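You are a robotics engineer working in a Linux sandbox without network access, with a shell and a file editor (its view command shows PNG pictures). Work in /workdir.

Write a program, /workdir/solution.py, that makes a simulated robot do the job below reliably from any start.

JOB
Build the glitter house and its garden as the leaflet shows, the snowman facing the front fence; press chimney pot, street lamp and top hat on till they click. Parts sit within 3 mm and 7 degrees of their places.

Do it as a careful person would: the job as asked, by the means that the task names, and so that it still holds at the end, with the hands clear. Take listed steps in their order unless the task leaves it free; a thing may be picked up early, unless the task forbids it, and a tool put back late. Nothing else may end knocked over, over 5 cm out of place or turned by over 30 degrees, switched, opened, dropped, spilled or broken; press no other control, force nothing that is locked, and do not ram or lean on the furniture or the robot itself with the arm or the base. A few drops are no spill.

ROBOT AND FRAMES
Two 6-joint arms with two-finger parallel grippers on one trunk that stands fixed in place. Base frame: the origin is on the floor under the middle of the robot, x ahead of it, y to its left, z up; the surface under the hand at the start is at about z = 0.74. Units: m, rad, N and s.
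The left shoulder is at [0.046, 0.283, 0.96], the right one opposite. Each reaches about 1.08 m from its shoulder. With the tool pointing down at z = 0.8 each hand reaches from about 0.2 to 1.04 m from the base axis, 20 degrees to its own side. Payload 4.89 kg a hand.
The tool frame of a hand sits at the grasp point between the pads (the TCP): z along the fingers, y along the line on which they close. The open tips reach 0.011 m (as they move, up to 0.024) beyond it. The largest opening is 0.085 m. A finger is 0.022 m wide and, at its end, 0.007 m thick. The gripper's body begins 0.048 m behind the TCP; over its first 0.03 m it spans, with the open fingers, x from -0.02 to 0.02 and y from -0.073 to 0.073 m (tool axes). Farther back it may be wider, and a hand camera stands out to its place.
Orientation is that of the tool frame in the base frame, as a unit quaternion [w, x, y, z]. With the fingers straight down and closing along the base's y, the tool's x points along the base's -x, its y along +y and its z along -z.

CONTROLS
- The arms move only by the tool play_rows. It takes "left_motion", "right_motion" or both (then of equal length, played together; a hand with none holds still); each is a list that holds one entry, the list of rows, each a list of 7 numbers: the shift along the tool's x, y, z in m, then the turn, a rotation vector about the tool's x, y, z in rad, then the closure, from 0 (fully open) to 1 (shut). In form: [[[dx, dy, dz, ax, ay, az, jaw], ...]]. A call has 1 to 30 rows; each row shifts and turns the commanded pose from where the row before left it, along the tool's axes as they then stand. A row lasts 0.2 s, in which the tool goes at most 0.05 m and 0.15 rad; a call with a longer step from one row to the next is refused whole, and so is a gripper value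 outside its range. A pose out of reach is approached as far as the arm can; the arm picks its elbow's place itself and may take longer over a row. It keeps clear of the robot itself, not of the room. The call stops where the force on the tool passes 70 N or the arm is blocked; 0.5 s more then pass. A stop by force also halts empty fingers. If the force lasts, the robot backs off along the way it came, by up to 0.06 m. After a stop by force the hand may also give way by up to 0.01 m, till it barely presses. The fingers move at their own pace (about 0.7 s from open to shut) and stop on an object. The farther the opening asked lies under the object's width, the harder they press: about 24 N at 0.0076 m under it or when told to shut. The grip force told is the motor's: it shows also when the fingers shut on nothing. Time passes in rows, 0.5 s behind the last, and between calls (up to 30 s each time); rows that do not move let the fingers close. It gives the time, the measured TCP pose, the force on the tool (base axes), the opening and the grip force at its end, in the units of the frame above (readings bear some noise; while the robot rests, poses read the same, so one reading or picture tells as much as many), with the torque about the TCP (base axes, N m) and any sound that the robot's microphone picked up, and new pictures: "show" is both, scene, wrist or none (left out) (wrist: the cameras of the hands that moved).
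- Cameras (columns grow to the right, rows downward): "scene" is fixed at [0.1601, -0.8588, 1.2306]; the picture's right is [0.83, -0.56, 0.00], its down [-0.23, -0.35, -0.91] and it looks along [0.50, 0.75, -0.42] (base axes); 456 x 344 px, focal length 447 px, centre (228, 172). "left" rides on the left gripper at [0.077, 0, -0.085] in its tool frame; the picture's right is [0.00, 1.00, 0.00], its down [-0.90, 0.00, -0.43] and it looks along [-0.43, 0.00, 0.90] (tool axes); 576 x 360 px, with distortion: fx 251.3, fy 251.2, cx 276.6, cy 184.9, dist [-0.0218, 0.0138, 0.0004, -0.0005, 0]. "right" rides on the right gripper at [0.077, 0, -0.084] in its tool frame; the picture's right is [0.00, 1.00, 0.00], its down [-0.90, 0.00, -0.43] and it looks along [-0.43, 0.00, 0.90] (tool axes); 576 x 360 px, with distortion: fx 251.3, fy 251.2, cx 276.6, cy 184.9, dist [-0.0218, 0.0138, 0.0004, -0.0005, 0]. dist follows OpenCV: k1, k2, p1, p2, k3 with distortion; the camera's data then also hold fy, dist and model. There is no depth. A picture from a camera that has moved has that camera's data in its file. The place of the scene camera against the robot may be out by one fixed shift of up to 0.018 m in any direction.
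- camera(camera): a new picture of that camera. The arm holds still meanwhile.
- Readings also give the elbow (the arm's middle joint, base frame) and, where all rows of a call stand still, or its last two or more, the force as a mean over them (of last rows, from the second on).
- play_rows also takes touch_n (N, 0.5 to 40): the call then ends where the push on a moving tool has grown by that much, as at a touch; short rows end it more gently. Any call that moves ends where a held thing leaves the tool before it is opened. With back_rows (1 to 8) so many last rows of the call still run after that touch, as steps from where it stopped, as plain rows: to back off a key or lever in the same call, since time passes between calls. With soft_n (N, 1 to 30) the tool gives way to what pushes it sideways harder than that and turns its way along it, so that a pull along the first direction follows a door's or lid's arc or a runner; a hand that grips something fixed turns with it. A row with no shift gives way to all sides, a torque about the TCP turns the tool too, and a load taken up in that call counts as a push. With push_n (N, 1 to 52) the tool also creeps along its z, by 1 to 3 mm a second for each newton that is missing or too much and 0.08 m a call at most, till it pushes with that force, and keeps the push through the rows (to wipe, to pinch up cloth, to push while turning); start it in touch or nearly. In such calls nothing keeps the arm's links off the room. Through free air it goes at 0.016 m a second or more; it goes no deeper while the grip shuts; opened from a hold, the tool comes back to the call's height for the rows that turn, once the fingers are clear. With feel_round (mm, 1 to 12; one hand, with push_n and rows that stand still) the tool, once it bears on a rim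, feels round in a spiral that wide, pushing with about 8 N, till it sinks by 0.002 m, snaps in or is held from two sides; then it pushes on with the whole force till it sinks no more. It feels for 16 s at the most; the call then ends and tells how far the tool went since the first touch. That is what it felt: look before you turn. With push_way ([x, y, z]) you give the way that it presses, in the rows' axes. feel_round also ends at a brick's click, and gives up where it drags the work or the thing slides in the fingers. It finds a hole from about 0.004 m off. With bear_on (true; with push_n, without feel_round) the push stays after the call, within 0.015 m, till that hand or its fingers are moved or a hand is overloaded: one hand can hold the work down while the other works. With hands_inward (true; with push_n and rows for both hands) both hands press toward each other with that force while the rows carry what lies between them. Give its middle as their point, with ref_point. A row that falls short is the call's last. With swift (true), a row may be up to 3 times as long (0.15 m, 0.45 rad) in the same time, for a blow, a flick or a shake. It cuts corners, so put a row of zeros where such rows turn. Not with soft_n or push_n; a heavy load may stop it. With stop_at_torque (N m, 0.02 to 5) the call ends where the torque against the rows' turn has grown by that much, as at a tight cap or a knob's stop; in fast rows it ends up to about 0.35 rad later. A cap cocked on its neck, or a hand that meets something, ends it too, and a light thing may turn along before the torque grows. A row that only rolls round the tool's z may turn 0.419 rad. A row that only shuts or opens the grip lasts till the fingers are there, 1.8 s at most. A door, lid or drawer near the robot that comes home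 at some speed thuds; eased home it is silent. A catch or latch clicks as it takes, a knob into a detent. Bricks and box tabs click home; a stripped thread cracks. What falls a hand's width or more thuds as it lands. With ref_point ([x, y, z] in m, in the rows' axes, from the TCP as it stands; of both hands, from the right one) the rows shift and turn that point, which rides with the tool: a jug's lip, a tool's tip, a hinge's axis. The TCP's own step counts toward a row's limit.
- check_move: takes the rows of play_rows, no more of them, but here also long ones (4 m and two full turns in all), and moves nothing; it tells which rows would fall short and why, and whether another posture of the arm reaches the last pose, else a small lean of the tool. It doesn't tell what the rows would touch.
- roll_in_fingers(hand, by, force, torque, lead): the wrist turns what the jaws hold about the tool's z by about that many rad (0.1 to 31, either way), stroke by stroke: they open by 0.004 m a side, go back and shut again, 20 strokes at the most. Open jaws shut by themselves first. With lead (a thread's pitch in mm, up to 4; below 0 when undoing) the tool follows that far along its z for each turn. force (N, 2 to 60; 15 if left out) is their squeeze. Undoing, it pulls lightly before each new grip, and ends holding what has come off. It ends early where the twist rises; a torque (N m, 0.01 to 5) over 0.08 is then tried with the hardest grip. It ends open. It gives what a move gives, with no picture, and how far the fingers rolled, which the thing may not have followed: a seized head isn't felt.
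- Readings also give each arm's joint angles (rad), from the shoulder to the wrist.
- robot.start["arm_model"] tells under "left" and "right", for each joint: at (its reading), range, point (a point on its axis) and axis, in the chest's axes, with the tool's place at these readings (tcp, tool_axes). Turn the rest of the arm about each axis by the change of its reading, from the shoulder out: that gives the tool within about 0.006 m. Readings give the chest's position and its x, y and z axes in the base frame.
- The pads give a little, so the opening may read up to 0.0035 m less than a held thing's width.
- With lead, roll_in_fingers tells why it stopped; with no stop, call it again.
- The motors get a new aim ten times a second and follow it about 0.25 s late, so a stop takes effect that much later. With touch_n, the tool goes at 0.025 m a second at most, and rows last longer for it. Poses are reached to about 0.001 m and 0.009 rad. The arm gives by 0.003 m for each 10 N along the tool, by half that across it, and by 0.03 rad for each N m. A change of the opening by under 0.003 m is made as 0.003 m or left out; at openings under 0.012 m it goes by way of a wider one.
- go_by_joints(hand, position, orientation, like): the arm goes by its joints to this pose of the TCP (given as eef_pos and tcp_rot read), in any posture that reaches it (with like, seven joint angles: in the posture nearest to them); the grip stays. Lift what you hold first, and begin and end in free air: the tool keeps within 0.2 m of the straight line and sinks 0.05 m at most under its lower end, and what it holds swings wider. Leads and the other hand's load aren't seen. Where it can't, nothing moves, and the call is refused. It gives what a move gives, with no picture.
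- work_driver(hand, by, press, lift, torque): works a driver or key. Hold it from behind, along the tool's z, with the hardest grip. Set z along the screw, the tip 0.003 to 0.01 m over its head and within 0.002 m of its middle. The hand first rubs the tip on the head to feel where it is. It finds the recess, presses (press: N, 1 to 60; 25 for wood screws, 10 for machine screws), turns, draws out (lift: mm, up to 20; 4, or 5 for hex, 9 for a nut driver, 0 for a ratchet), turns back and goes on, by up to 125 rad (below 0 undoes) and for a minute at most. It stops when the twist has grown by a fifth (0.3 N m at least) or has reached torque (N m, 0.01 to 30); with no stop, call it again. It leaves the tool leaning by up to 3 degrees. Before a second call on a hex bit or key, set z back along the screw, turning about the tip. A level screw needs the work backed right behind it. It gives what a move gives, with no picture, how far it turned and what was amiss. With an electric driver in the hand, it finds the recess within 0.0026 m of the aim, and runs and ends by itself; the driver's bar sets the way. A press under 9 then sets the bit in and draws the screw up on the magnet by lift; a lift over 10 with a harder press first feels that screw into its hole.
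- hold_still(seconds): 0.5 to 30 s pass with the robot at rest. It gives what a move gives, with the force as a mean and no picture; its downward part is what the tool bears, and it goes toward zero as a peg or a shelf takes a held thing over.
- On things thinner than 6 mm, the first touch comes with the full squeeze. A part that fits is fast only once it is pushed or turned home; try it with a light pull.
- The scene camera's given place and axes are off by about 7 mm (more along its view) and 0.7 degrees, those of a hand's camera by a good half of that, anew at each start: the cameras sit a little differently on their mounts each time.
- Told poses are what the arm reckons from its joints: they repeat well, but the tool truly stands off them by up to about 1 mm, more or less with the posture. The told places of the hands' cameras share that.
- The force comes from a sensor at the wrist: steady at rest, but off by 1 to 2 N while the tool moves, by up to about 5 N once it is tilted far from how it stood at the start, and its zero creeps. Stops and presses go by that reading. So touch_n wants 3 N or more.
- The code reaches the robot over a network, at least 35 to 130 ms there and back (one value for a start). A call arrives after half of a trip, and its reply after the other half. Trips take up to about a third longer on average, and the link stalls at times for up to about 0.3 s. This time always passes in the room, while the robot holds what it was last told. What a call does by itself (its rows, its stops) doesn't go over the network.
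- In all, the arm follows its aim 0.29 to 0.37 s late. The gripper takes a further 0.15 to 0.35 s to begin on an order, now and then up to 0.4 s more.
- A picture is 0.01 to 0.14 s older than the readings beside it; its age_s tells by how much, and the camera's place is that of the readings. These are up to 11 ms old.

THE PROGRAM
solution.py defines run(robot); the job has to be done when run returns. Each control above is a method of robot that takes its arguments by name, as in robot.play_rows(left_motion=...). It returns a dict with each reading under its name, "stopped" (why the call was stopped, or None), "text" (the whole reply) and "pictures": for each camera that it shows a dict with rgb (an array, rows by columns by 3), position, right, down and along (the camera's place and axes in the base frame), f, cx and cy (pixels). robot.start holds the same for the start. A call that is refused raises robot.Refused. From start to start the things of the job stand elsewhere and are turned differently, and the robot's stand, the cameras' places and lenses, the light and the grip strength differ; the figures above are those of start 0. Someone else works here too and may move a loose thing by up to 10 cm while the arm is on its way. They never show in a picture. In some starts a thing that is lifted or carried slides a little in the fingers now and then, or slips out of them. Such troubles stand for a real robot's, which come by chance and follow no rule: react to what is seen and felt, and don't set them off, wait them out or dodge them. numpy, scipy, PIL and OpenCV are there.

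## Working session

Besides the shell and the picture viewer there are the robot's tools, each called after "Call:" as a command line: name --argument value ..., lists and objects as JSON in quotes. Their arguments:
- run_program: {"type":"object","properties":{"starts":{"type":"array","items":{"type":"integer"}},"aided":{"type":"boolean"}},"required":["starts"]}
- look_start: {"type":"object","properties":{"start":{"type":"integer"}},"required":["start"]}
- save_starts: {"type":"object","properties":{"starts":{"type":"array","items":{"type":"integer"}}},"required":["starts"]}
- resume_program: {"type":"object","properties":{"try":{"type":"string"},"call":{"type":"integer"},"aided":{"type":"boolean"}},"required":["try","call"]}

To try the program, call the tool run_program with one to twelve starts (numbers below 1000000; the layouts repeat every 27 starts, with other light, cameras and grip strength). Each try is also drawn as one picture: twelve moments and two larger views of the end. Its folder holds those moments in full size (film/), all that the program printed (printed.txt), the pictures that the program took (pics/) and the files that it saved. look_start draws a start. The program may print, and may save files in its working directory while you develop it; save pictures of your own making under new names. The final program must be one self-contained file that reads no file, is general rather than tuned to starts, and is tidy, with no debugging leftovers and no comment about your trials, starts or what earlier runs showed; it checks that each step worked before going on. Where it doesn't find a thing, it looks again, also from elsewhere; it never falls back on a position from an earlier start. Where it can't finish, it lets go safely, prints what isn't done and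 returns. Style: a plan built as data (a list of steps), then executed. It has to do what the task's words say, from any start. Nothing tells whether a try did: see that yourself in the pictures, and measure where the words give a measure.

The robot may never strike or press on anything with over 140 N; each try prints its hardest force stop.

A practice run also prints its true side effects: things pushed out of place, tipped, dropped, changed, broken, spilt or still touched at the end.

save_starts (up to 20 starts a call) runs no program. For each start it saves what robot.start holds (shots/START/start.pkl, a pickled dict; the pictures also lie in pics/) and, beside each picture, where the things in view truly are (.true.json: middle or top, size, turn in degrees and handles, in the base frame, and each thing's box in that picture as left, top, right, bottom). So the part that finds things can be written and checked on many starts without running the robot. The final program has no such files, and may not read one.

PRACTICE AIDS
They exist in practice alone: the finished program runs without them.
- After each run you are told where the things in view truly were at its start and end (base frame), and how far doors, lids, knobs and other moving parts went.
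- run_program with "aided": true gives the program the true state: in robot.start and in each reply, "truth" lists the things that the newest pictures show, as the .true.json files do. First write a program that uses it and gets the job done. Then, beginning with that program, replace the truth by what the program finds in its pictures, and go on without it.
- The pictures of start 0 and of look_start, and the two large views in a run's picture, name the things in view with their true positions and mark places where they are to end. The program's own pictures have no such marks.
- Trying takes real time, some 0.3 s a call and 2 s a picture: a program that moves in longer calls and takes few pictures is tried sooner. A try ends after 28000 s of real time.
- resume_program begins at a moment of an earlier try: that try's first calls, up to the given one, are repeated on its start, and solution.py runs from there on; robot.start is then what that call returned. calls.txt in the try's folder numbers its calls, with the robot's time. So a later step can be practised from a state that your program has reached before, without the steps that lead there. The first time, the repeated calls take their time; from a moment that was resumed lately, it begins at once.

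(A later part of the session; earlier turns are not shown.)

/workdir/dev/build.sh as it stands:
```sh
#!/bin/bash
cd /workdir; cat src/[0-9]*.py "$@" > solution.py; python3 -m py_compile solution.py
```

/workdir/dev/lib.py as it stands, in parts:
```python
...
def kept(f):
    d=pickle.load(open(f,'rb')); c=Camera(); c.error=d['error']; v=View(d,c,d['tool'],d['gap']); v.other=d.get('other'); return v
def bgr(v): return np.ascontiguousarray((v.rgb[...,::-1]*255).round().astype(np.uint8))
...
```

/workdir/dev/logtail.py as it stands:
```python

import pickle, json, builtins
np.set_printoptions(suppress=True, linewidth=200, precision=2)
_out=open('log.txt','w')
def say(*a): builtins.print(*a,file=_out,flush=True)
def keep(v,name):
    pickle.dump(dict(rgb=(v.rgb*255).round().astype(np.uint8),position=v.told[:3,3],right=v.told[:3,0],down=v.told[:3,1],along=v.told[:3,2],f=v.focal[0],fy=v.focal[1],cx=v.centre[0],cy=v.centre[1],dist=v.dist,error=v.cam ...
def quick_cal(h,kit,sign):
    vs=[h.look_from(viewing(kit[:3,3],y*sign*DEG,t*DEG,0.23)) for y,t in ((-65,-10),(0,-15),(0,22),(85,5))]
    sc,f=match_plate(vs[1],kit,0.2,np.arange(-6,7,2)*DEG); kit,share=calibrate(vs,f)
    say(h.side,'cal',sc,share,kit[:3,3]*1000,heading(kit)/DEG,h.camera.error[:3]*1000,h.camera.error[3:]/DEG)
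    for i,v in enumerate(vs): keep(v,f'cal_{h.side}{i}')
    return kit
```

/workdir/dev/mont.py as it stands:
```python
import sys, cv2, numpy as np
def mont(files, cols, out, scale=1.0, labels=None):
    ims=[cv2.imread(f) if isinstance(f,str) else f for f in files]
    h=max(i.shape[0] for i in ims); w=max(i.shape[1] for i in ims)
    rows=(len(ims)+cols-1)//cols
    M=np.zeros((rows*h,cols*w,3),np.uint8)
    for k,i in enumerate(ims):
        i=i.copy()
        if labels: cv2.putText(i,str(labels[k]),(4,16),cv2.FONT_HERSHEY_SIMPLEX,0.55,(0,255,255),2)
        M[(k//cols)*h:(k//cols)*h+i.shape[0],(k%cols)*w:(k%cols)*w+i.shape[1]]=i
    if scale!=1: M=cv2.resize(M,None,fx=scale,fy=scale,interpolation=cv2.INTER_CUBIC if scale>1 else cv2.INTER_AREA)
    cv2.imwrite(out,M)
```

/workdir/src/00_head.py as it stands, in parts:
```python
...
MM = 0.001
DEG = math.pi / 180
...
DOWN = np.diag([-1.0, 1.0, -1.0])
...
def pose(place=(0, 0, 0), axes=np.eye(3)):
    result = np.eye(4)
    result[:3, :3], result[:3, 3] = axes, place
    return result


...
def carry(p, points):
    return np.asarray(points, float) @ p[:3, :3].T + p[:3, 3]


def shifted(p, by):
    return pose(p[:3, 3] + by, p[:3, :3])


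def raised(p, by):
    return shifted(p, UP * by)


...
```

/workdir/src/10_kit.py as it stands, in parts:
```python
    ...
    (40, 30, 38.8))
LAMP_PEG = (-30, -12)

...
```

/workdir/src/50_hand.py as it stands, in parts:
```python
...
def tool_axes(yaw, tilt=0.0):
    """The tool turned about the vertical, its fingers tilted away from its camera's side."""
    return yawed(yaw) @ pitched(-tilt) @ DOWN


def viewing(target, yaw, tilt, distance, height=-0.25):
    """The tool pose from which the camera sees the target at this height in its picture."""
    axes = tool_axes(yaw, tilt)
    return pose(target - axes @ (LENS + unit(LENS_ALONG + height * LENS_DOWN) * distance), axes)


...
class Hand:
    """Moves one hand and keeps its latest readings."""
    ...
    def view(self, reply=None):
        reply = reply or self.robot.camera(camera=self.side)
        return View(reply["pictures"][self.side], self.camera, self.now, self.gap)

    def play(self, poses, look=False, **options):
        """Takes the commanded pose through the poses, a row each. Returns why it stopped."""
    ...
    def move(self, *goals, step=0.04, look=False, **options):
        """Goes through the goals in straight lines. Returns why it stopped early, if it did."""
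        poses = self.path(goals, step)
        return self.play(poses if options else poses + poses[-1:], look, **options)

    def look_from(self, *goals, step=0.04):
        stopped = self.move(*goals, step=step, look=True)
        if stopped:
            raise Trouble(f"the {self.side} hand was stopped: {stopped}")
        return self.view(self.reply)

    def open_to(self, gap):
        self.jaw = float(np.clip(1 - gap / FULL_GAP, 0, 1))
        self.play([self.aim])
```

View /workdir/v/a.png

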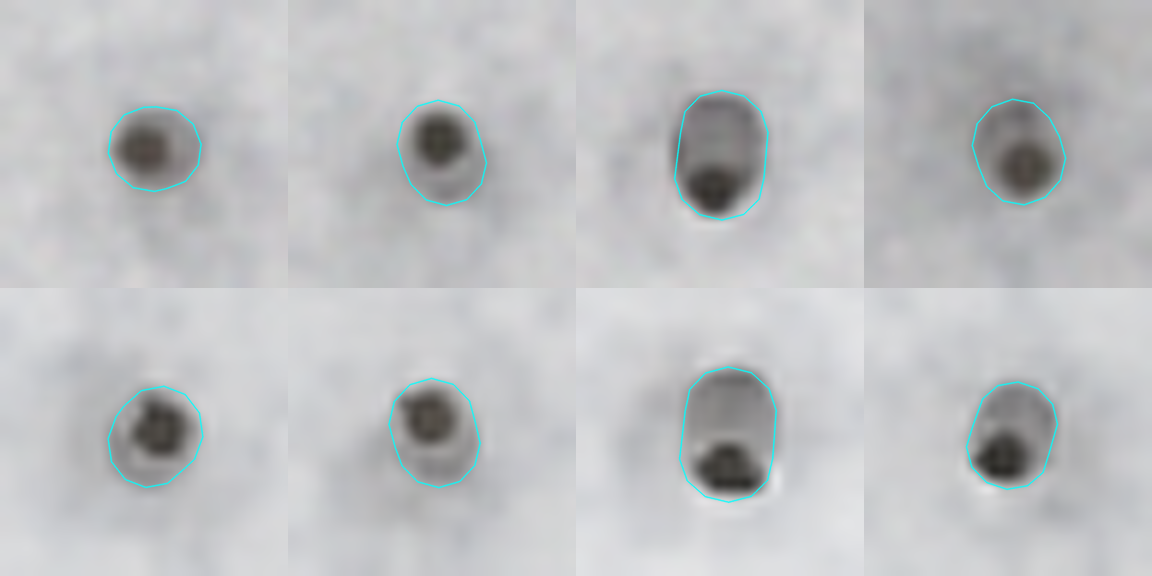

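```bash
cd /workdir && sed -i 's/LAMP_PEG = (-30, -12)/LAMP_PEG = (-28, -14)/' src/10_kit.py && python3 - <<'E'
import json
for c in ('right','scene'):
  for t in json.load(open(f'shots/10/pics/000_{c}.true.json'))['things']:
    if 'fence' not in t['name']: print(c,t)
E
cat > dev/x2.py <<'E'
def run(robot):
    R,L=Hand(robot,'right'),Hand(robot,'left'); kit=pose([0.561,0.06,0.762])
    L.move(pose([0.5,0.45,1.05],DOWN)); R.move(pose([0.5,-0.4,1.05],DOWN)); kl=quick_cal(L,kit,-1); L.move(pose([0.5,0.45,1.05],DOWN)); kr=quick_cal(R,kit,1)
    kr=pose(kr[:3,3])
    def rep(h,n,g): 
        t=h.reply['text']; 
        say(' ',n,(h.now-g)[:3,3]*1000,h.force,h.gap,h.reply['stopped'],{k:v for k,v in h.reply.items() if not k.startswith(('left','right','chest','text','pictures','stopped','truth'))})
    def pick(h,n,p,yaw,w,hi=0.95):
        T=tool_axes(yaw*DEG); g=pose(np.array(p)+[0,0,0.024],T)
        h.open_to(w+0.014); h.move(pose([*h.now[:2,3],max(hi,h.now[2,3])],h.aim[:3,:3]),pose([*p[:2],hi],T),raised(g,0.04)); h.move(g,step=0.005,touch_n=5)
        h.open_to(0); say(n,h.gap,h.reply[h.side+'_gripper_force'],h.reply['stopped'],(h.now-g)[:3,3]*1000); keep(h.view(),n+'_0')
        h.move(raised(g,0.02),step=0.005); say(' lift',h.gap,h.reply['stopped']); 
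        if h.gap<0.002:
            say(h.reply['text']); return pick(h,n,p,yaw,w,hi)
        h.move(pose([*p[:2],hi],T))
    def hover(h,n,k,p,yaw,up,off=(0,0,0),hi=0.95):
        g=k@pose(np.array(p)*MM+[0,0,0.024],tool_axes(yaw*DEG)); a=shifted(g,np.array(off)*MM)
        h.move(pose([*a[:2,3],hi],g[:3,:3]),raised(a,up+0.03)); h.move(raised(a,up+0.003),step=0.01); 
        if any(off): h.move(raised(g,up+0.003),step=0.002)
        rep(h,'hover',g); keep(h.view(),n+'_1'); return g
    def insert(h,n,g,w,deep=0.003):
        h.move(raised(g,-deep),step=0.002,touch_n=4); rep(h,'touch',g)
        if h.now[2,3]-g[2,3]>0.004:
            say(h.reply['text'])
            h.play([h.aim]*3,push_n=10,feel_round=3); rep(h,'feel',g); say(h.reply['text'])
        leave(h,n,w)
    def leave(h,n,w):
        keep(h.view(),n+'_2'); h.open_to(w+0.008); h.move(raised(h.aim,0.03),step=0.01); h.move(raised(h.aim,0.06)); keep(h.view(),n+'_3')
    def press(h,n,g,w):
        h.move(raised(g,-0.002),step=0.001,touch_n=3); rep(h,'touch',g); say(h.reply['text'])
        for f in (6,12,20,30,40,50):
            h.play([h.aim]*6,push_n=f); rep(h,f'push{f}',g)
            if f==20 or 'lick' in h.reply['text']: say(h.reply['text'])
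            if 'lick' in h.reply['text']: break
        leave(h,n,w)
    pick(R,'tea',(0.452,-0.118,0.749+0.012),90,0.038); g=hover(R,'tea',kr,(40,30,12-9),90,0.009); insert(R,'tea',g,0.038,0.006)
    R.move(pose([0.5,-0.4,1.05],DOWN))
    def panel_(n,src,dst,yaw0,yaw1,zt,off=(0,0,0),dy=0):
        p=carry(kl,np.array([src[0],src[1]+dy,-13+zt])*MM); pick(L,n,p,yaw0,0.005)
        g=hover(L,n,kl,(dst[0],dst[1]+dy,zt-9),yaw1,0.009,off); insert(L,n,g,0.005)
    panel_('wall0',(5,295),(40,-4.5),-90,0,40); panel_('wall1',(75,295),(40,64.5),-90,0,40)
    panel_('door',(5,202),(10,30),-90,-90,70,(-2,0,0)); panel_('back',(75,202),(70,30),-90,-90,70,(2,0,0))
    L.move(pose([0.5,0.45,1.05],DOWN))
    pick(R,'roof',(0.608,-0.172,0.749+0.055),0,0.02,1.02); g=hover(R,'roof',kr,(40,30,41+55),0,0.008,hi=1.02); insert(R,'roof',g,0.02,0.008); zr=R.now[2,3]-0.09-g[2,3]; 
    pick(R,'pot',(0.442,-0.374,0.749+0.004),0,0.015,1.0); g=hover(R,'pot',kr,(40,30,41+70+4),0,0.010,hi=1.0); press(R,'pot',g,0.015)
    pick(R,'tall',(0.637,-0.356,0.762),90,0.037,0.97); g=hover(R,'tall',kr,(64,-50,4),90,0.009,hi=0.97); insert(R,'tall',g,0.037)
    pick(R,'snow',(0.503,-0.244,0.749+0.014),73,0.026,0.97); g=hover(R,'snow',kr,(-4,-76,5),0,0.009,hi=0.97); insert(R,'snow',g,0.026,0.006)
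    pick(R,'hat',(0.582,-0.325,0.749+0.006),0,0.016,0.97); g=hover(R,'hat',kr,(-4,-76,42+6),0,0.012,hi=0.97); press(R,'hat',g,0.016)
    for i,(y,t) in enumerate(((0,-10),(60,10),(0,30))): keep(R.look_from(viewing(carry(kr,[0.02,-0.02,0.05]),y*DEG,t*DEG,0.27)),f'end{i}')
E
dev/build.sh dev/logtail.py dev/x2.py
```

```text
right {'name': 'side wall', 'centre': [0.636, 0.355, 0.778], 'size': [0.054, 0.005, 0.058], 'yaw': -90.0, 'tilt': 0, 'foot_top_z': [0.749, 0.807], 'box': [515, 162, 576, 176]}
right {'name': 'side wall', 'centre': [0.566, 0.355, 0.778], 'size': [0.054, 0.005, 0.058], 'yaw': -90.0, 'tilt': 0, 'foot_top_z': [0.749, 0.807], 'box': [532, 123, 579, 133]}
right {'name': 'back gable', 'centre': [0.636, 0.262, 0.798], 'size': [0.074, 0.005, 0.097], 'yaw': -90.0, 'tilt': 0, 'foot_top_z': [0.749, 0.846], 'box': [459, 162, 524, 187]}
right {'name': 'door gable', 'centre': [0.566, 0.262, 0.798], 'size': [0.074, 0.005, 0.097], 'yaw': -90.0, 'tilt': 0, 'foot_top_z': [0.749, 0.846], 'box': [471, 123, 545, 141]}
right {'name': 'garden gate', 'centre': [0.496, 0.262, 0.772], 'size': [0.046, 0.005, 0.046], 'yaw': -90.0, 'tilt': 0, 'foot_top_z': [0.749, 0.795], 'box': [495, 78, 543, 83]}
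right {'name': 'small glitter tree', 'centre': [0.438, -0.216, 0.777], 'size': [0.033, 0.033, 0.056], 'yaw': -57.0, 'tilt': 0, 'foot_top_z': [0.749, 0.805], 'box': [185, 24, 211, 51]}
right {'name': 'small glitter tree', 'centre': [0.43, -0.278, 0.777], 'size': [0.033, 0.033, 0.056], 'yaw': -76.0, 'tilt': 0, 'foot_top_z': [0.749, 0.805], 'box': [138, 17, 167, 46]}
right {'name': 'tall glitter tree', 'centre': [0.637, -0.356, 0.783], 'size': [0.037, 0.037, 0.068], 'yaw': -96.0, 'tilt': 0, 'foot_top_z': [0.749, 0.817], 'box': [117, 156, 147, 180]}
right {'name': 'battery tea light', 'centre': [0.452, -0.118, 0.769], 'size': [0.038, 0.038, 0.04], 'yaw': 177.0, 'tilt': 0, 'foot_top_z': [0.749, 0.789], 'box': [252, 33, 279, 63]}
right {'name': 'glitter roof', 'centre': [0.608, -0.172, 0.788], 'size': [0.1, 0.086, 0.078], 'yaw': -90.0, 'tilt': 0, 'foot_top_z': [0.749, 0.827], 'box': [207, 124, 266, 182]}
right {'name': 'snowman', 'centre': [0.503, -0.244, 0.778], 'size': [0.026, 0.026, 0.059], 'yaw': -107.0, 'tilt': 0, 'foot_top_z': [0.749, 0.808], 'box': [171, 74, 196, 95]}
right {'name': 'chimney pot', 'centre': [0.442, -0.374, 0.757], 'size': [0.015, 0.015, 0.016], 'yaw': -90.0, 'tilt': 0, 'foot_top_z': [0.749, 0.765], 'box': [82, 34, 101, 48]}
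scene {'name': 'side wall', 'centre': [0.636, 0.355, 0.778], 'size': [0.054, 0.005, 0.058], 'yaw': -90.0, 'tilt': 0, 'foot_top_z': [0.749, 0.807], 'box': [195, 140, 205, 161]}
scene {'name': 'side wall', 'centre': [0.566, 0.355, 0.778], 'size': [0.054, 0.005, 0.058], 'yaw': -90.0, 'tilt': 0, 'foot_top_z': [0.749, 0.807], 'box': [172, 143, 182, 165]}
scene {'name': 'back gable', 'centre': [0.636, 0.262, 0.798], 'size': [0.074, 0.005, 0.097], 'yaw': -90.0, 'tilt': 0, 'foot_top_z': [0.749, 0.846], 'box': [208, 135, 222, 171]}
scene {'name': 'door gable', 'centre': [0.566, 0.262, 0.798], 'size': [0.074, 0.005, 0.097], 'yaw': -90.0, 'tilt': 0, 'foot_top_z': [0.749, 0.846], 'box': [184, 139, 197, 175]}
scene {'name': 'garden gate', 'centre': [0.496, 0.262, 0.772], 'size': [0.046, 0.005, 0.046], 'yaw': -90.0, 'tilt': 0, 'foot_top_z': [0.749, 0.795], 'box': [161, 161, 169, 178]}
scene {'name': 'small glitter tree', 'centre': [0.438, -0.216, 0.777], 'size': [0.033, 0.033, 0.056], 'yaw': -57.0, 'tilt': 0, 'foot_top_z': [0.749, 0.805], 'box': [227, 238, 249, 270]}
scene {'name': 'small glitter tree', 'centre': [0.43, -0.278, 0.777], 'size': [0.033, 0.033, 0.056], 'yaw': -76.0, 'tilt': 0, 'foot_top_z': [0.749, 0.805], 'box': [242, 255, 266, 290]}
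scene {'name': 'tall glitter tree', 'centre': [0.637, -0.356, 0.783], 'size': [0.037, 0.037, 0.068], 'yaw': -96.0, 'tilt': 0, 'foot_top_z': [0.749, 0.817], 'box': [383, 238, 410, 279]}
scene {'name': 'battery tea light', 'centre': [0.452, -0.118, 0.769], 'size': [0.038, 0.038, 0.04], 'yaw': 177.0, 'tilt': 0, 'foot_top_z': [0.749, 0.789], 'box': [207, 222, 229, 247]}
scene {'name': 'glitter roof', 'centre': [0.608, -0.172, 0.788], 'size': [0.1, 0.086, 0.078], 'yaw': -90.0, 'tilt': 0, 'foot_top_z': [0.749, 0.827], 'box': [272, 196, 343, 251]}
scene {'name': 'snowman', 'centre': [0.503, -0.244, 0.778], 'size': [0.026, 0.026, 0.059], 'yaw': -107.0, 'tilt': 0, 'foot_top_z': [0.749, 0.808], 'box': [272, 233, 290, 269]}
scene {'name': 'chimney pot', 'centre': [0.442, -0.374, 0.757], 'size': [0.015, 0.015, 0.016], 'yaw': -90.0, 'tilt': 0, 'foot_top_z': [0.749, 0.765], 'box': [293, 307, 307, 325]}
```

Call:
run_program --starts '[10]'

```text
start 10: the program ran to its end; ended at 370 s after 194 calls; force stops 0; side effects: none; picture: runs/009_start10/film.png
truly, at the start (base frame, m): side wall middle [0.636, 0.355, 0.778], turned -90.0 degrees; side wall middle [0.566, 0.355, 0.778], turned -90.0 degrees; back gable middle [0.636, 0.262, 0.798], turned -90.0 degrees; door gable middle [0.566, 0.262, 0.798], turned -90.0 degrees; garden gate middle [0.496, 0.262, 0.772], turned -90.0 degrees; picket fence middle [0.496, 0.355, 0.769], turned -90.0 degrees; picket fence middle [0.496, 0.44, 0.769], turned -90.0 degrees; picket fence middle [0.566, 0.44, 0.769], turned -90.0 degrees; picket fence middle [0.636, 0.44, 0.769], turned -90.0 degrees; small glitter tree middle [0.438, -0.216, 0.777], turned -57.0 degrees; small glitter tree middle [0.43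, -0.278, 0.777], turned -76.0 degrees; tall glitter tree middle [0.637, -0.356, 0.783], turned -96.0 degrees; battery tea light middle [0.452, -0.118, 0.769], turned 177.0 degrees; glitter roof middle [0.608, -0.172, 0.788], turned -90.0 degrees; snowman middle [0.503, -0.244, 0.778], turned -107.0 degrees; chimney pot middle [0.442, -0.374, 0.757], turned -90.0 degrees
truly, at the end (base frame, m): side wall middle [0.601, 0.124, 0.782], turned 0.0 degrees; side wall middle [0.601, 0.055, 0.782], turned 0.0 degrees; back gable middle [0.631, 0.09, 0.802], turned -90.0 degrees; door gable middle [0.571, 0.09, 0.802], turned -90.0 degrees; garden gate middle [0.496, 0.263, 0.772], turned -90.0 degrees; picket fence middle [0.496, 0.355, 0.769], turned -90.0 degrees; picket fence middle [0.496, 0.44, 0.769], turned -90.0 degrees; picket fence middle [0.566, 0.44, 0.769], turned -90.0 degrees; picket fence middle [0.636, 0.44, 0.769], turned -90.0 degrees; small glitter tree middle [0.438, -0.216, 0.777], turned -57.0 degrees; small glitter tree middle [0.43, -0.278, 0.777], turned -76.0 degrees; tall glitter tree middle [0.625, 0.01, 0.787], turned -93.0 degrees; battery tea light middle [0.601, 0.09, 0.773], turned 177.0 degrees; glitter roof middle [0.602, 0.09, 0.842], turned -90.0 degrees; snowman middle [0.557, -0.016, 0.782], turned -178.0 degrees; chimney pot middle [0.602, 0.09, 0.882], turned -90.0 degrees
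```

```bash
cd /workdir; cut -c1-900 runs/009_start10/log.txt
```

```text
left cal 0.90684974193573 1.0 [559.98  59.82 762.25] -0.05156496183653726 [-1.41  2.43  3.46] [0.09 0.01 0.29]
right cal 0.8151609301567078 0.99812382739212 [561.03  59.79 762.21] -0.20121618014345088 [ 1.8   4.87 -4.58] [ 0.1  -0.05  0.16]
tea 0.0368 43.8 None [ 0.   0.  -0.4]
 lift 0.0368 None
  hover [ 0.07  0.01 12.19] [ 0.2  0.1 -0.4] 0.0368 None {'time': 53.0}
  touch [-0.13  0.01 -0.41] [ 0.3 -0.5 -0.1] 0.0368 stopped in row 10 (right hand): the force on the tool changed by as much as was asked; the commanded pose now lies on the row's line, as far along as the tool got {'time': 55.7}
wall0 0.0048 41.1 None [-0.45 -0.32 -0.35]
 lift 0.0048 None
  hover [-0.88 -0.59 11.95] [ 0.1  0.1 -1.2] 0.0048 None {'time': 83.9}
  touch [ 0.22 -0.09  7.95] [0.7 0.4 0.2] 0.0048 stopped in row 5 (left hand): the force on the tool changed by as much as was asked; the commanded pose now lies on the row's line, as far along as the tool got {'time': 85.5}
time: 85.5
left_eef_pos: [0.6002, 0.0552, 0.8252]
left_tcp_rot: [-0.001, 0.003, 1.0, -0.002]
left_ft_force: [0.7, 0.4, 0.2]
left_torque: [-0.06, -0.08, 0.01]
left_finger_gap: 0.0048
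left_gripper_force: 40.7
left_joint angles: [0.386, 0.581, 0.0, 1.674, 2.255, 1.567, 0.38]
left_elbow: [0.2741, 0.326, 1.3151]
right_eef_pos: [0.4992, -0.3998, 1.0498]
right_tcp_rot: [0.001, 0.0, 1.0, -0.002]
right_ft_force: [0.0, 0.4, -0.4]
right_torque: [-0.05, 0.01, -0.01]
right_finger_gap: 0.0464
right_gripper_force: 0.1
right_joint angles: [-0.262, -0.15, 0.0, 1.948, 1.801, 1.574, -0.262]
right_elbow: [0.0009, -0.397, 1.38]
left joints allow a turn about the tool's z of: [3.316, -2.618]
chest position: [0.0002, -0.0, 0.96]
chest axes: [[1.0, 0.0, 0.0], [0.0, 1.0, 0.0], [0.0, 0.0, 1.0]]
stopped in row 5 (left hand): the force on the tool changed by as much as was asked; the commanded pose now lies on the row's line, as far along as the tool got
  feel [ 0.32  0.51 -0.45] [ 0.  -0.6  1.3] 0.0048 stopped in row 3 (left hand): it sank and bears again, or is held from two sides; the commanded pose is now the measured one {'time': 89.9, 'the left tool went since the first touch': [0.0002, 0.0007, -0.0083]}
time: 89.9
left_eef_pos: [0.6003, 0.0558, 0.8168]
left_tcp_rot: [-0.001, -0.003, 1.0, -0.003]
left_ft_force: [0.0, -0.6, 1.3]
left_mean force: [0.69, 0.31, 6.82]
left_torque: [0.06, -0.03, 0.0]
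left_finger_gap: 0.0048
left_gripper_force: 41.1
left_joint angles: [0.384, 0.595, 0.0, 1.679, 2.274, 1.566, 0.389]
left_elbow: [0.2779, 0.3242, 1.312]
right_eef_pos: [0.4992, -0.3998, 1.0499]
right_tcp_rot: [0.001, 0.0, 1.0, -0.002]
right_ft_force: [0.4, 0.0, 0.1]
right_mean force: [0.18, 0.29, -0.37]
right_torque: [0.0, 0.07, -0.01]
right_finger_gap: 0.0464
right_gripper_force: 0.0
right_joint angles: [-0.262, -0.15, 0.0, 1.948, 1.801, 1.574, -0.262]
right_elbow: [0.0009, -0.397, 1.38]
left joints allow a turn about the tool's z of: [3.316, -2.618]
the left tool went since the first touch: [0.0002, 0.0007, -0.0083]
chest position: [0.0002, -0.0, 0.96]
chest axes: [[1.0, 0.0, 0.0], [0.0, 1.0, 0.0], [0.0, 0.0, 1.0]]
stopped in row 3 (left hand): it sank and bears again, or is held from two sides; the commanded pose is now the measured one
wall1 0.0048 41.5 None [ 0.25 -0.15  0.05]
 lift 0.0048 None
  hover [-0.04  0.61 11.65] [ 0.   0.4 -0.4] 0.0048 None {'time': 114.5}
  touch [ 0.06  0.11 -0.15] [-0.6 -0.1  0.9] 0.0048 stopped in row 8 (left hand): the force on the tool changed by as much as was asked; the commanded pose now lies on the row's line, as far along as the tool got {'time': 117.0}
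door 0.0048 40.8 None [0.34 0.18 0.05]
 lift 0.0048 None
  hover [-0.11 -0.31 11.85] [0.7 0.2 0.2] 0.0048 None {'time': 140.8}
  touch [ 0.49 -0.11  8.35] [ 0.9 -0.6  1.3] 0.0048 stopped in row 5 (left hand): the force on the tool changed by as much as was asked; the commanded pose now lies on the row's line, as far along as the tool got {'time': 142.5}
time: 142.5
left_eef_pos: [0.5705, 0.0897, 0.8556]
left_tcp_rot: [-0.001, 0.709, 0.705, 0.001]
left_ft_force: [0.9, -0.6, 1.3]
left_torque: [0.11, 0.13, 0.01]
left_finger_gap: 0.0048
left_gripper_force: 41.4
left_joint angles: [0.353, 0.454, 0.0, 1.789, 2.243, 1.573, -1.222]
left_elbow: [0.2331, 0.3488, 1.342]
right_eef_pos: [0.4992, -0.3998, 1.0499]
right_tcp_rot: [0.001, 0.0, 1.0, -0.002]
right_ft_force: [-0.2, 0.2, -0.1]
right_torque: [-0.01, -0.02, -0.01]
right_finger_gap: 0.0464
right_gripper_force: 0.1
right_joint angles: [-0.262, -0.15, 0.0, 1.948, 1.801, 1.574, -0.262]
right_elbow: [0.0009, -0.397, 1.38]
left joints allow a turn about the tool's z of: [1.745, -4.189]
chest position: [0.0002, -0.0, 0.96]
chest axes: [[1.0, 0.0, 0.0], [0.0, 1.0, 0.0], [0.0, 0.0, 1.0]]
stopped in row 5 (left hand): the force on the tool changed by as much as was asked; the commanded pose now lies on the row's line, as far along as the tool got
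  feel [ 1.29  0.09 -0.05] [-0.4  1.7  0.8] 0.0048 stopped in row 3 (left hand): it sank and bears again, or is held from two sides; the commanded pose is now the measured one {'time': 146.2, 'the left tool went since the first touch': [0.0011, 0.0001, -0.0082]}
time: 146.2
left_eef_pos: [0.5713, 0.0899, 0.8472]
left_tcp_rot: [-0.005, 0.707, 0.707, -0.004]
left_ft_force: [-0.4, 1.7, 0.8]
left_mean force: [-0.27, 1.08, 6.96]
left_torque: [-0.23, -0.05, 0.0]
left_finger_gap: 0.0048
left_gripper_force: 40.9
left_joint angles: [0.351, 0.471, 0.0, 1.784, 2.244, 1.569, -1.22]
left_elbow: [0.239, 0.347, 1.3391]
right_eef_pos: [0.4992, -0.3998, 1.0498]
right_tcp_rot: [0.001, 0.0, 1.0, -0.002]
right_ft_force: [-0.1, -0.1, -0.5]
right_mean force: [-0.03, 0.06, -0.23]
right_torque: [0.04, -0.02, -0.01]
right_finger_gap: 0.0464
right_gripper_force: 0.0
right_joint angles: [-0.262, -0.15, 0.0, 1.948, 1.801, 1.574, -0.262]
right_elbow: [0.0009, -0.397, 1.38]
left joints allow a turn about the tool's z of: [1.745, -4.189]
the left tool went since the first touch: [0.0011, 0.0001, -0.0082]
chest position: [0.0002, -0.0, 0.96]
chest axes: [[1.0, 0.0, 0.0], [0.0, 1.0, 0.0], [0.0, 0.0, 1.0]]
stopped in row 3 (left hand): it sank and bears again, or is held from two sides; the commanded pose is now the measured one
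back 0.0048 40.9 None [ 0.34 -0.25  0.25]
 lift 0.0048 None
  hover [-0.31  0.04 11.75] [ 0.2  1.1 -0.6] 0.0048 None {'time': 168.0}
  touch [0.09 0.24 0.45] [-0.2  1.   0.2] 0.0048 stopped in row 8 (left hand): the force on the tool changed by as much as was asked; the commanded pose now lies on the row's line, as far along as the tool got {'time': 170.5}
roof 0.02 43.9 None [-0.6 -0.7 -0.7]
 lift 0.02 None
  hover [-0.23 -0.49 10.19] [ 0.1 -0.3 -0.4] 0.02 None {'time': 196.5}
  touch [ 0.17 -0.09 -0.91] [-0.1 -0.6  0.8] 0.02 stopped in row 9 (right hand): the force on the tool changed by as much as was asked; the commanded pose now lies on the row's line, as far along as the tool got {'time': 198.9}
pot 0.0148 43.9 None [ 0.1 -1.2  0.1]
 lift 0.0148 None
  hover [-0.43  0.11 12.79] [ 0.8  0.1 -0.2] 0.0148 None {'time': 223.5}
  touch [-0.43  0.11  2.29] [ 0.  -0.5  1.1] 0.0148 stopped in row 13 (right hand): the force on the tool changed by as much as was asked; the commanded pose now lies on the row's line, as far along as the tool got {'time': 226.9}
time: 226.9
left_eef_pos: [0.4994, 0.4498, 1.0491]
left_tcp_rot: [0.003, 0.001, 1.0, -0.003]
left_ft_force: [-0.3, 0.5, 0.0]
left_torque: [-0.07, -0.05, -0.02]
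left_finger_gap: 0.0128
left_gripper_force: 0.1
left_joint angles: [-0.38, -0.148, 0.0, 1.95, 1.805, 1.566, -0.382]
left_elbow: [0.0042, 0.39, 1.38]
right_eef_pos: [0.6006, 0.0899, 0.9035]
right_tcp_rot: [0.001, 0.0, 1.0, -0.002]
right_ft_force: [0.0, -0.5, 1.1]
right_torque: [0.06, -0.02, -0.02]
right_finger_gap: 0.0148
right_gripper_force: 43.4
right_joint angles: [0.576, 0.679, 0.0, 1.271, 1.95, 1.574, 0.574]
right_elbow: [0.28, -0.2691, 1.291]
right joints allow a turn about the tool's z of: [2.443, -3.491]
chest position: [0.0002, -0.0, 0.96]
chest axes: [[1.0, 0.0, 0.0], [0.0, 1.0, 0.0], [0.0, 0.0, 1.0]]
stopped in row 13 (right hand): the force on the tool changed by as much as was asked; the commanded pose now lies on the row's line, as far along as the tool got
  push6 [0.27 0.11 1.19] [-0.5 -0.8  6.2] 0.0148 None {'time': 228.8, 'heard': 'snap'}
  push12 [0.47 0.11 1.09] [-0.5 -1.6 11.9] 0.0148 None {'time': 230.8}
  push20 [0.37 0.21 0.89] [-0.2 -2.2 21.2] 0.0148 None {'time': 232.8}
time: 232.8
left_eef_pos: [0.499, 0.4497, 1.0494]
left_tcp_rot: [0.003, 0.001, 1.0, -0.002]
left_ft_force: [-0.3, 0.6, 0.0]
left_mean force: [-0.12, 0.62, 0.01]
left_torque: [-0.08, -0.05, -0.01]
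left_finger_gap: 0.0128
left_gripper_force: 0.0
left_joint angles: [-0.38, -0.148, 0.0, 1.95, 1.805, 1.566, -0.382]
left_elbow: [0.0042, 0.39, 1.38]
right_eef_pos: [0.6014, 0.09, 0.9021]
right_tcp_rot: [0.004, 0.0, 1.0, 0.0]
right_ft_force: [-0.2, -2.2, 21.2]
right_mean force: [-0.27, -1.68, 18.83]
right_torque: [0.03, 0.03, -0.02]
right_finger_gap: 0.0148
right_gripper_force: 43.3
right_joint angles: [0.576, 0.681, 0.0, 1.276, 1.963, 1.574, 0.576]
right_elbow: [0.28, -0.2692, 1.2898]
right joints allow a turn about the tool's z of: [2.443, -3.491]
chest position: [-0.0002, -0.0001, 0.96]
chest axes: [[1.0, 0.0, 0.0004], [0.0, 1.0, 0.0001], [-0.0004, -0.0001, 1.0]]
  push30 [ 1.17  0.41 -3.11] [-1.2 -2.9 29.5] 0.0148 None {'time': 234.8}
  push40 [ 1.57  0.51 -3.31] [-0.4 -3.4 38.4] 0.0148 None {'time': 236.8}
  push50 [ 1.67  0.51 -3.61] [-1.1 -3.8 48. ] 0.0148 None {'time': 238.8}
tall 0.0368 42.9 None [ 0.5  0.8 -0.7]
 lift 0.0368 None
  hover [ 0.47  0.41 12.29] [ 0.3 -0.2 -0.2] 0.0368 None {'time': 264.7}
  touch [0.17 1.11 7.49] [-0.6 -0.3 -0.6] 0.0368 stopped in row 5 (right hand): the force on the tool changed by as much as was asked; the commanded pose now lies on the row's line, as far along as the tool got {'time': 266.5}
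time: 266.5
left_eef_pos: [0.4997, 0.4499, 1.0492]
left_tcp_rot: [0.003, 0.001, 1.0, -0.003]
left_ft_force: [-0.5, 0.4, -0.1]
left_torque: [-0.05, -0.07, -0.01]
left_finger_gap: 0.0128
left_gripper_force: 0.1
left_joint angles: [-0.38, -0.148, 0.0, 1.95, 1.805, 1.566, -0.382]
left_elbow: [0.0042, 0.39, 1.38]
right_eef_pos: [0.6252, 0.0109, 0.7977]
right_tcp_rot: [0.001, -0.707, 0.708, 0.002]
right_ft_force: [-0.6, -0.3, -0.6]
right_torque: [0.08, -0.03, -0.02]
right_finger_gap: 0.0368
right_gripper_force: 43.0
right_joint angles: [0.461, 0.733, 0.0, 1.484, 2.218, 1.567, -1.108]
right_elbow: [0.312, -0.2871, 1.2759]
right joints allow a turn about the tool's z of: [4.014, -1.92]
chest position: [-0.0002, 0.0002, 0.96]
chest axes: [[1.0, 0.0, -0.0001], [0.0, 1.0, 0.0], [0.0001, 0.0, 1.0]]
stopped in row 5 (right hand): the force on the tool changed by as much as was asked; the commanded pose now lies on the row's line, as far along as the tool got
  feel [-0.03  0.91 -0.41] [-4.4  0.   7.7] 0.0368 None {'time': 284.2, 'the right tool went since the first touch': [-0.0002, -0.0003, -0.0002]}
time: 284.2
left_eef_pos: [0.4995, 0.4499, 1.0493]
left_tcp_rot: [0.003, 0.001, 1.0, -0.003]
left_ft_force: [-0.3, 0.6, -0.7]
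left_mean force: [-0.64, 0.62, -0.38]
left_torque: [-0.09, -0.05, -0.02]
left_finger_gap: 0.0128
left_gripper_force: 0.1
left_joint angles: [-0.38, -0.148, 0.0, 1.95, 1.805, 1.566, -0.382]
left_elbow: [0.0042, 0.39, 1.38]
right_eef_pos: [0.625, 0.0107, 0.7898]
right_tcp_rot: [0.0, 0.725, -0.688, -0.005]
right_ft_force: [-4.4, 0.0, 7.7]
right_mean force: [-0.06, -0.73, 6.99]
right_torque: [0.01, 0.18, -0.01]
right_finger_gap: 0.0368
right_gripper_force: 43.0
right_joint angles: [0.459, 0.745, 0.0, 1.484, 2.225, 1.562, -1.164]
right_elbow: [0.316, -0.2859, 1.2721]
right joints allow a turn about the tool's z of: [4.189, -1.745]
the right tool went since the first touch: [-0.0002, -0.0003, -0.0002]
chest position: [-0.0005, 0.0002, 0.96]
chest axes: [[1.0, 0.0, 0.0002], [0.0, 1.0, 0.0], [-0.0002, 0.0, 1.0]]
snow 0.026 43.9 None [-0.5  1.  -0.1]
 lift 0.026 None
  hover [ 0.17  0.31 12.29] [ 0.2 -0.6 -0.1] 0.026 None {'time': 308.2}
  touch [ 0.37 -0.29  7.89] [-0.1 -0.4 -0.6] 0.026 stopped in row 5 (right hand): the force on the tool changed by as much as was asked; the commanded pose now lies on the row's line, as far along as the tool got {'time': 310.0}
time: 310.0
left_eef_pos: [0.4997, 0.4499, 1.0492]
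left_tcp_rot: [0.003, 0.001, 1.0, -0.003]
left_ft_force: [0.2, 0.6, -0.9]
left_torque: [-0.08, 0.02, -0.01]
left_finger_gap: 0.0128
left_gripper_force: 0.0
left_joint angles: [-0.38, -0.148, 0.0, 1.95, 1.805, 1.566, -0.382]
left_elbow: [0.0042, 0.39, 1.38]
right_eef_pos: [0.5574, -0.0165, 0.7991]
right_tcp_rot: [0.001, 0.002, 1.0, 0.001]
right_ft_force: [-0.1, -0.4, -0.6]
right_torque: [0.01, -0.06, -0.01]
right_finger_gap: 0.026
right_gripper_force: 43.6
right_joint angles: [0.471, 0.602, 0.0, 1.726, 2.33, 1.571, 0.475]
right_elbow: [0.2711, -0.3038, 1.3101]
right joints allow a turn about the tool's z of: [2.443, -3.491]
chest position: [-0.0003, 0.0002, 0.96]
chest axes: [[1.0, 0.0, 0.0], [0.0, 1.0, 0.0], [0.0, 0.0, 1.0]]
stopped in row 5 (right hand): the force on the tool changed by as much as was asked; the commanded pose now lies on the row's line, as far along as the tool got
  feel [ 0.97 -1.39 -0.41] [-0.1  1.   0.5] 0.026 stopped in row 3 (right hand): it sank and bears again, or is held from two sides; the commanded pose is now the measured one {'time': 317.3, 'the right tool went since the first touch': [0.0004, -0.0014, 0.0002]}
time: 317.3
left_eef_pos: [0.4997, 0.4499, 1.0492]
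left_tcp_rot: [0.003, 0.001, 1.0, -0.003]
left_ft_force: [0.3, 0.9, -0.5]
left_mean force: [0.38, 0.83, -0.29]
left_torque: [-0.13, 0.05, -0.01]
left_finger_gap: 0.0128
left_gripper_force: 0.2
left_joint angles: [-0.38, -0.148, 0.0, 1.95, 1.805, 1.566, -0.382]
left_elbow: [0.0042, 0.39, 1.38]
right_eef_pos: [0.558, -0.0176, 0.7908]
right_tcp_rot: [-0.002, -0.008, 1.0, 0.007]
right_ft_force: [-0.1, 1.0, 0.5]
right_mean force: [-0.41, -1.03, 7.02]
right_torque: [0.03, 0.04, 0.0]
right_finger_gap: 0.026
right_gripper_force: 44.2
right_joint angles: [0.463, 0.614, 0.0, 1.733, 2.351, 1.557, 0.449]
right_elbow: [0.276, -0.304, 1.3069]
right joints allow a turn about the tool's z of: [2.618, -3.491]
the right tool went since the first touch: [0.0004, -0.0014, 0.0002]
chest position: [-0.0003, 0.0002, 0.96]
chest axes: [[1.0, 0.0, 0.0], [0.0, 1.0, -0.0001], [0.0, 0.0001, 1.0]]
stopped in row 3 (right hand): it sank and bears again, or is held from two sides; the commanded pose is now the measured one
hat 0.0156 43.7 None [ 0.1 -0.4 -0.4]
 lift 0.0156 None
  hover [ 0.07 -0.09 14.49] [ 0.2 -0.4 -0.1] 0.0156 None {'time': 340.1}
  touch [ 0.07 -0.29  7.49] [-0.1 -0.8  0.2] 0.0156 stopped in row 10 (right hand): the force on the tool changed by as much as was asked; the commanded pose now lies on the row's line, as far along as the tool got {'time': 342.9}
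time: 342.9
left_eef_pos: [0.4996, 0.4499, 1.0492]
left_tcp_rot: [0.003, 0.001, 1.0, -0.003]
left_ft_force: [0.1, 0.9, -0.8]
left_torque: [-0.13, 0.01, -0.02]
left_finger_gap: 0.0128
left_gripper_force: 0.0
left_joint angles: [-0.38, -0.148, 0.0, 1.95, 1.805, 1.566, -0.382]
left_elbow: [0.0042, 0.39, 1.38]
right_eef_pos: [0.5571, -0.0165, 0.8417]
right_tcp_rot: [0.0, 0.0, 1.0, -0.002]
right_ft_force: [-0.1, -0.8, 0.2]
right_torque: [0.09, -0.01, 0.01]
right_finger_gap: 0.0156
right_gripper_force: 43.8
right_joint angles: [0.473, 0.538, 0.0, 1.696, 2.232, 1.573, 0.473]
right_elbow: [0.251, -0.3151, 1.325]
right joints allow a turn about the tool's z of: [2.443, -3.491]
chest position: [-0.0003, 0.0002, 0.96]
chest axes: [[1.0, 0.0, 0.0], [0.0, 1.0, 0.0], [0.0, 0.0, 1.0]]
stopped in row 10 (right hand): the force on the tool changed by as much as was asked; the commanded pose now lies on the row's line, as far along as the tool got
  push6 [0.47 0.31 7.39] [-0.6 -0.5  6.4] 0.0156 None {'time': 344.9}
  push12 [0.67 0.31 7.19] [-1.4 -0.9 13. ] 0.0156 None {'time': 346.9}
  push20 [1.17 0.71 6.79] [-1.5 -1.5 21.1] 0.0156 None {'time': 348.9}
time: 348.9
left_eef_pos: [0.4992, 0.4499, 1.0494]
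left_tcp_rot: [0.003, 0.001, 1.0, -0.003]
left_ft_force: [0.8, 1.1, -0.6]
left_mean force: [0.53, 1.07, -0.6]
left_torque: [-0.16, 0.11, -0.01]
left_finger_gap: 0.0128
left_gripper_force: 0.0
left_joint angles: [-0.38, -0.148, 0.0, 1.95, 1.805, 1.566, -0.382]
left_elbow: [0.0042, 0.39, 1.38]
right_eef_pos: [0.5582, -0.0155, 0.841]
right_tcp_rot: [0.003, 0.0, 1.0, -0.001]
right_ft_force: [-1.5, -1.5, 21.1]
right_mean force: [-1.65, -1.26, 19.06]
right_torque: [-0.05, 0.07, -0.01]
right_finger_gap: 0.0156
right_gripper_force: 43.9
right_joint angles: [0.473, 0.539, 0.0, 1.696, 2.241, 1.576, 0.473]
right_elbow: [0.2511, -0.314, 1.3249]
right joints allow a turn about the tool's z of: [2.443, -3.491]
chest position: [-0.0007, 0.0002, 0.96]
chest axes: [[1.0, 0.0, 0.0004], [0.0, 1.0, 0.0], [-0.0004, 0.0, 1.0]]
  push30 [2.07 1.01 4.79] [ 0.  -1.3 29.3] 0.0156 None {'time': 350.8}
  push40 [2.77 1.21 4.69] [-1.8 -2.3 40. ] 0.0156 None {'time': 352.8}
  push50 [3.07 1.11 4.59] [-2.7 -2.4 50.7] 0.0156 None {'time': 354.8}
```

```bash
cd /workdir/dev && cat > m6.py <<'E'
from lib import *
r='../runs/009_start10/'
ims=[bgr(kept(r+n+'.pkl')) for n in ('hat_1','hat_2','hat_3','end2')]
mont(ims,2,'../v/a.png')
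E
python3 m6.py
```

```text
(no output)
```

View /workdir/v/a.png

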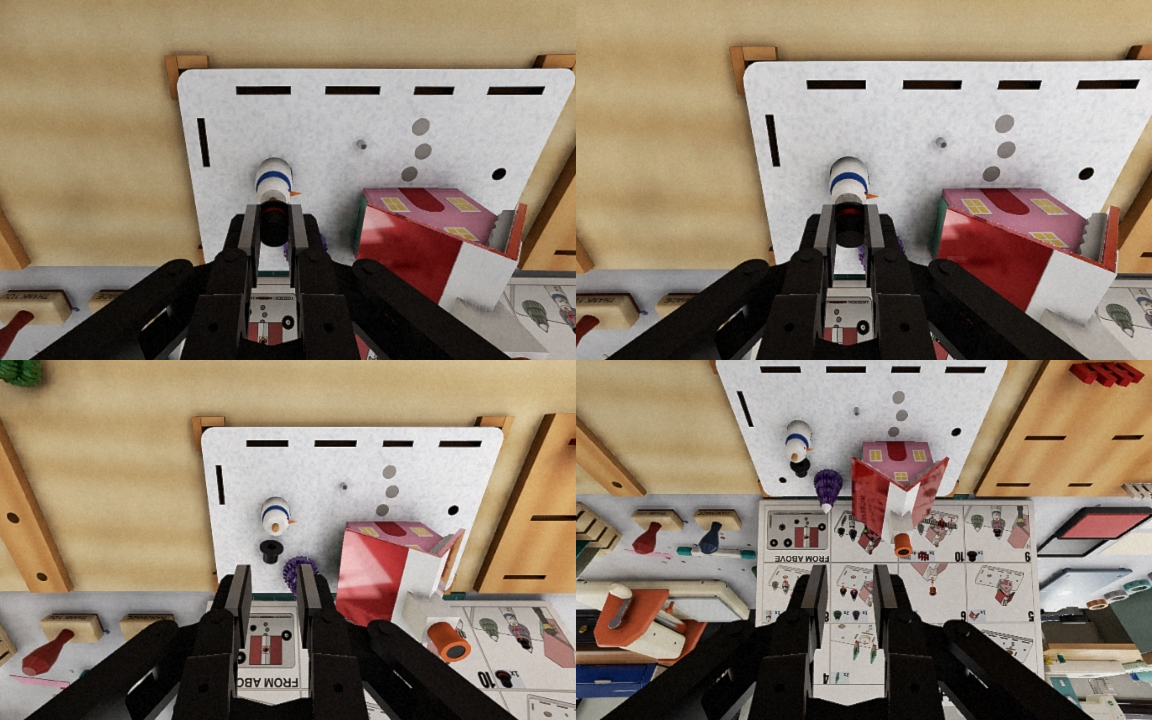

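```bash
cd /workdir && sed -n '172,186p' runs/009_start10/calls.txt | cut -c1-170
cat > dev/x3.py <<'E'
def run(robot):
    R=Hand(robot,'right'); R.jaw=1.0; h=R
    g=pose([0.55703,-0.01621,0.76221+0.048+0.024],DOWN)
    def rep(n): say(' ',n,(h.now-g)[:3,3]*1000,h.force,h.gap,(h.reply['stopped'] or '')[30:70],h.reply.get('heard'),h.reply['time'],h.reply.get('the right tool went since the first touch'))
    rep('start')
    for dx,dy in ((-4,0),(-3,0),(3,0),(2,0),(0,-3),(0,-2),(0,3),(0,2),(1,0),(-2,0),(-1,0)):
        a=shifted(g,np.array([dx,dy,0])*MM)
        h.move(raised(h.aim,0.004),raised(a,0.016),raised(a,0.011),step=0.003)
        h.move(raised(a,0.004),step=0.001,touch_n=3); rep((dx,dy))
    a=shifted(g,np.array([2.5,1,0])*MM)
    h.move(raised(h.aim,0.007),raised(a,0.016),raised(a,0.011),step=0.003)
    h.move(raised(a,0.004),step=0.001,touch_n=3); rep('off')
    h.play([h.aim]*3,push_n=15,feel_round=4); rep('feel'); say(h.reply['text'][-600:])
    keep(h.view(),'h1')
    h.play([h.aim]*6,push_n=18); rep('push')
    h.move(raised(h.aim,0.004),step=0.001,touch_n=3); rep('pull')
    h.open_to(0.025); h.move(raised(h.aim,0.05)); keep(h.view(),'h2')
E
dev/build.sh dev/logtail.py dev/x3.py
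```

```text
172 329.8 s play_rows
173 331.2 s play_rows
174 331.3 s camera
175 333.3 s play_rows
176 335.3 s play_rows
177 338.5 s play_rows
178 340.1 s play_rows
179 340.2 s camera
180 342.9 s play_rows
181 344.9 s play_rows
182 346.9 s play_rows
183 348.9 s play_rows
184 350.8 s play_rows
185 352.8 s play_rows
186 354.8 s play_rows
```

Call:
resume_program --try "009_start10" --call 178

```text
start 10: the program ran to its end; ended at 416 s after 31 calls; force stops 0; side effects: none; picture: runs/010_start10/film.png
truly, at the start (base frame, m): side wall middle [0.636, 0.355, 0.778], turned -90.0 degrees; side wall middle [0.566, 0.355, 0.778], turned -90.0 degrees; back gable middle [0.636, 0.262, 0.798], turned -90.0 degrees; door gable middle [0.566, 0.262, 0.798], turned -90.0 degrees; garden gate middle [0.496, 0.262, 0.772], turned -90.0 degrees; picket fence middle [0.496, 0.355, 0.769], turned -90.0 degrees; picket fence middle [0.496, 0.44, 0.769], turned -90.0 degrees; picket fence middle [0.566, 0.44, 0.769], turned -90.0 degrees; picket fence middle [0.636, 0.44, 0.769], turned -90.0 degrees; small glitter tree middle [0.438, -0.216, 0.777], turned -57.0 degrees; small glitter tree middle [0.43, -0.278, 0.777], turned -76.0 degrees; tall glitter tree middle [0.637, -0.356, 0.783], turned -96.0 degrees; battery tea light middle [0.452, -0.118, 0.769], turned 177.0 degrees; glitter roof middle [0.608, -0.172, 0.788], turned -90.0 degrees; snowman middle [0.503, -0.244, 0.778], turned -107.0 degrees; chimney pot middle [0.442, -0.374, 0.757], turned -90.0 degrees
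truly, at the end (base frame, m): side wall middle [0.601, 0.124, 0.782], turned 0.0 degrees; side wall middle [0.601, 0.055, 0.782], turned 0.0 degrees; back gable middle [0.631, 0.09, 0.802], turned -90.0 degrees; door gable middle [0.571, 0.09, 0.802], turned -90.0 degrees; garden gate middle [0.496, 0.262, 0.772], turned -90.0 degrees; picket fence middle [0.496, 0.355, 0.769], turned -90.0 degrees; picket fence middle [0.496, 0.44, 0.769], turned -90.0 degrees; picket fence middle [0.566, 0.44, 0.769], turned -90.0 degrees; picket fence middle [0.636, 0.44, 0.769], turned -90.0 degrees; small glitter tree middle [0.438, -0.216, 0.777], turned -57.0 degrees; small glitter tree middle [0.43, -0.278, 0.777], turned -76.0 degrees; tall glitter tree middle [0.625, 0.01, 0.787], turned -93.0 degrees; glitter roof middle [0.602, 0.09, 0.842], turned -90.0 degrees; snowman middle [0.557, -0.016, 0.782], turned -176.0 degrees; chimney pot middle [0.602, 0.09, 0.882], turned -90.0 degrees; street lamp middle [0.498, -0.344, 0.758], turned -158.0 degrees
```

```bash
cd /workdir; cut -c1-400 runs/010_start10/log.txt
```

```text
  start [-0.13  0.01 14.39] [ 0.2 -0.4 -0.1] 0.0156  None 340.1 None
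  (-4, 0) [-3.53  0.01  4.09] [ 0.4 -0.5  0. ] 0.0156  None 344.7 None
  (-3, 0) [-2.73 -0.29  3.99] [ 0.3 -0.8  0. ] 0.0156  None 349.2 None
  (3, 0) [ 3.17 -0.39  7.39] [ 0.  -0.3  0.5] 0.0156  the force on the tool changed by as muc None 353.9 None
  (2, 0) [ 2.37 -0.29  7.19] [0.5 0.1 1. ] 0.0156  the force on the tool changed by as muc None 358.0 None
  (0, -3) [ 0.27 -2.79  7.29] [ 0.4 -0.5  0.2] 0.0156  the force on the tool changed by as muc None 362.5 None
  (0, -2) [-0.03 -1.99  7.19] [ 0.1 -0.5  0.3] 0.0156  the force on the tool changed by as muc None 366.6 None
  (0, 3) [0.07 3.01 7.09] [ 0.1 -0.5  0.1] 0.0156  the force on the tool changed by as muc None 371.1 None
  (0, 2) [0.27 1.71 7.39] [ 0.3 -0.5  0.6] 0.0156  the force on the tool changed by as muc None 375.5 None
  (1, 0) [1.57 0.11 7.19] [ 0.1 -0.3  0.5] 0.0156  the force on the tool changed by as muc None 379.5 None
  (-2, 0) [-1.83  0.21  3.89] [ 0.4 -0.5 -0.2] 0.0156  None 383.9 None
  (-1, 0) [-0.83 -0.09  7.29] [-0.1  0.1  0.4] 0.0156  the force on the tool changed by as muc None 388.4 None
  off [2.67 1.01 7.29] [ 0.  -0.8  0.3] 0.0156  the force on the tool changed by as muc None 392.7 None
  feel [2.97 0.91 6.99] [-0.1 -0.6  7.5] 0.0156  None 410.1 [-0.0001, -0.0003, 0.0]
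042, 0.39, 1.38]
right_eef_pos: [0.56, -0.0153, 0.8412]
right_tcp_rot: [0.002, -0.006, 1.0, 0.003]
right_ft_force: [-0.1, -0.6, 7.5]
right_mean force: [-0.26, -0.49, 7.31]
right_torque: [0.04, -0.01, 0.0]
right_finger_gap: 0.0156
right_gripper_force: 44.7
right_joint angles: [0.469, 0.541, 0.0, 1.693, 2.241, 1.567, 0.456]
right_elbow: [0.252, -0.315, 1.3239]
right joints allow a turn about the tool's z of: [2.443, -3.491]
the right tool went since the first touch: [-0.0001, -0.0003, 0.0]
chest position: [0.0001, -0.0, 0.96]
chest axes: [[1.0, 0.0, 0.0002], [0.0, 1.0, 0.0], [-0.0002, 0.0, 1.0]]
  push [3.57 1.41 6.79] [-0.5 -0.6 17.9] 0.0156  None 412.2 None
  pull [3.07 0.51 7.29] [0.3 0.  0.8] 0.0156  the force on the tool changed by as muc None 413.4 None
```

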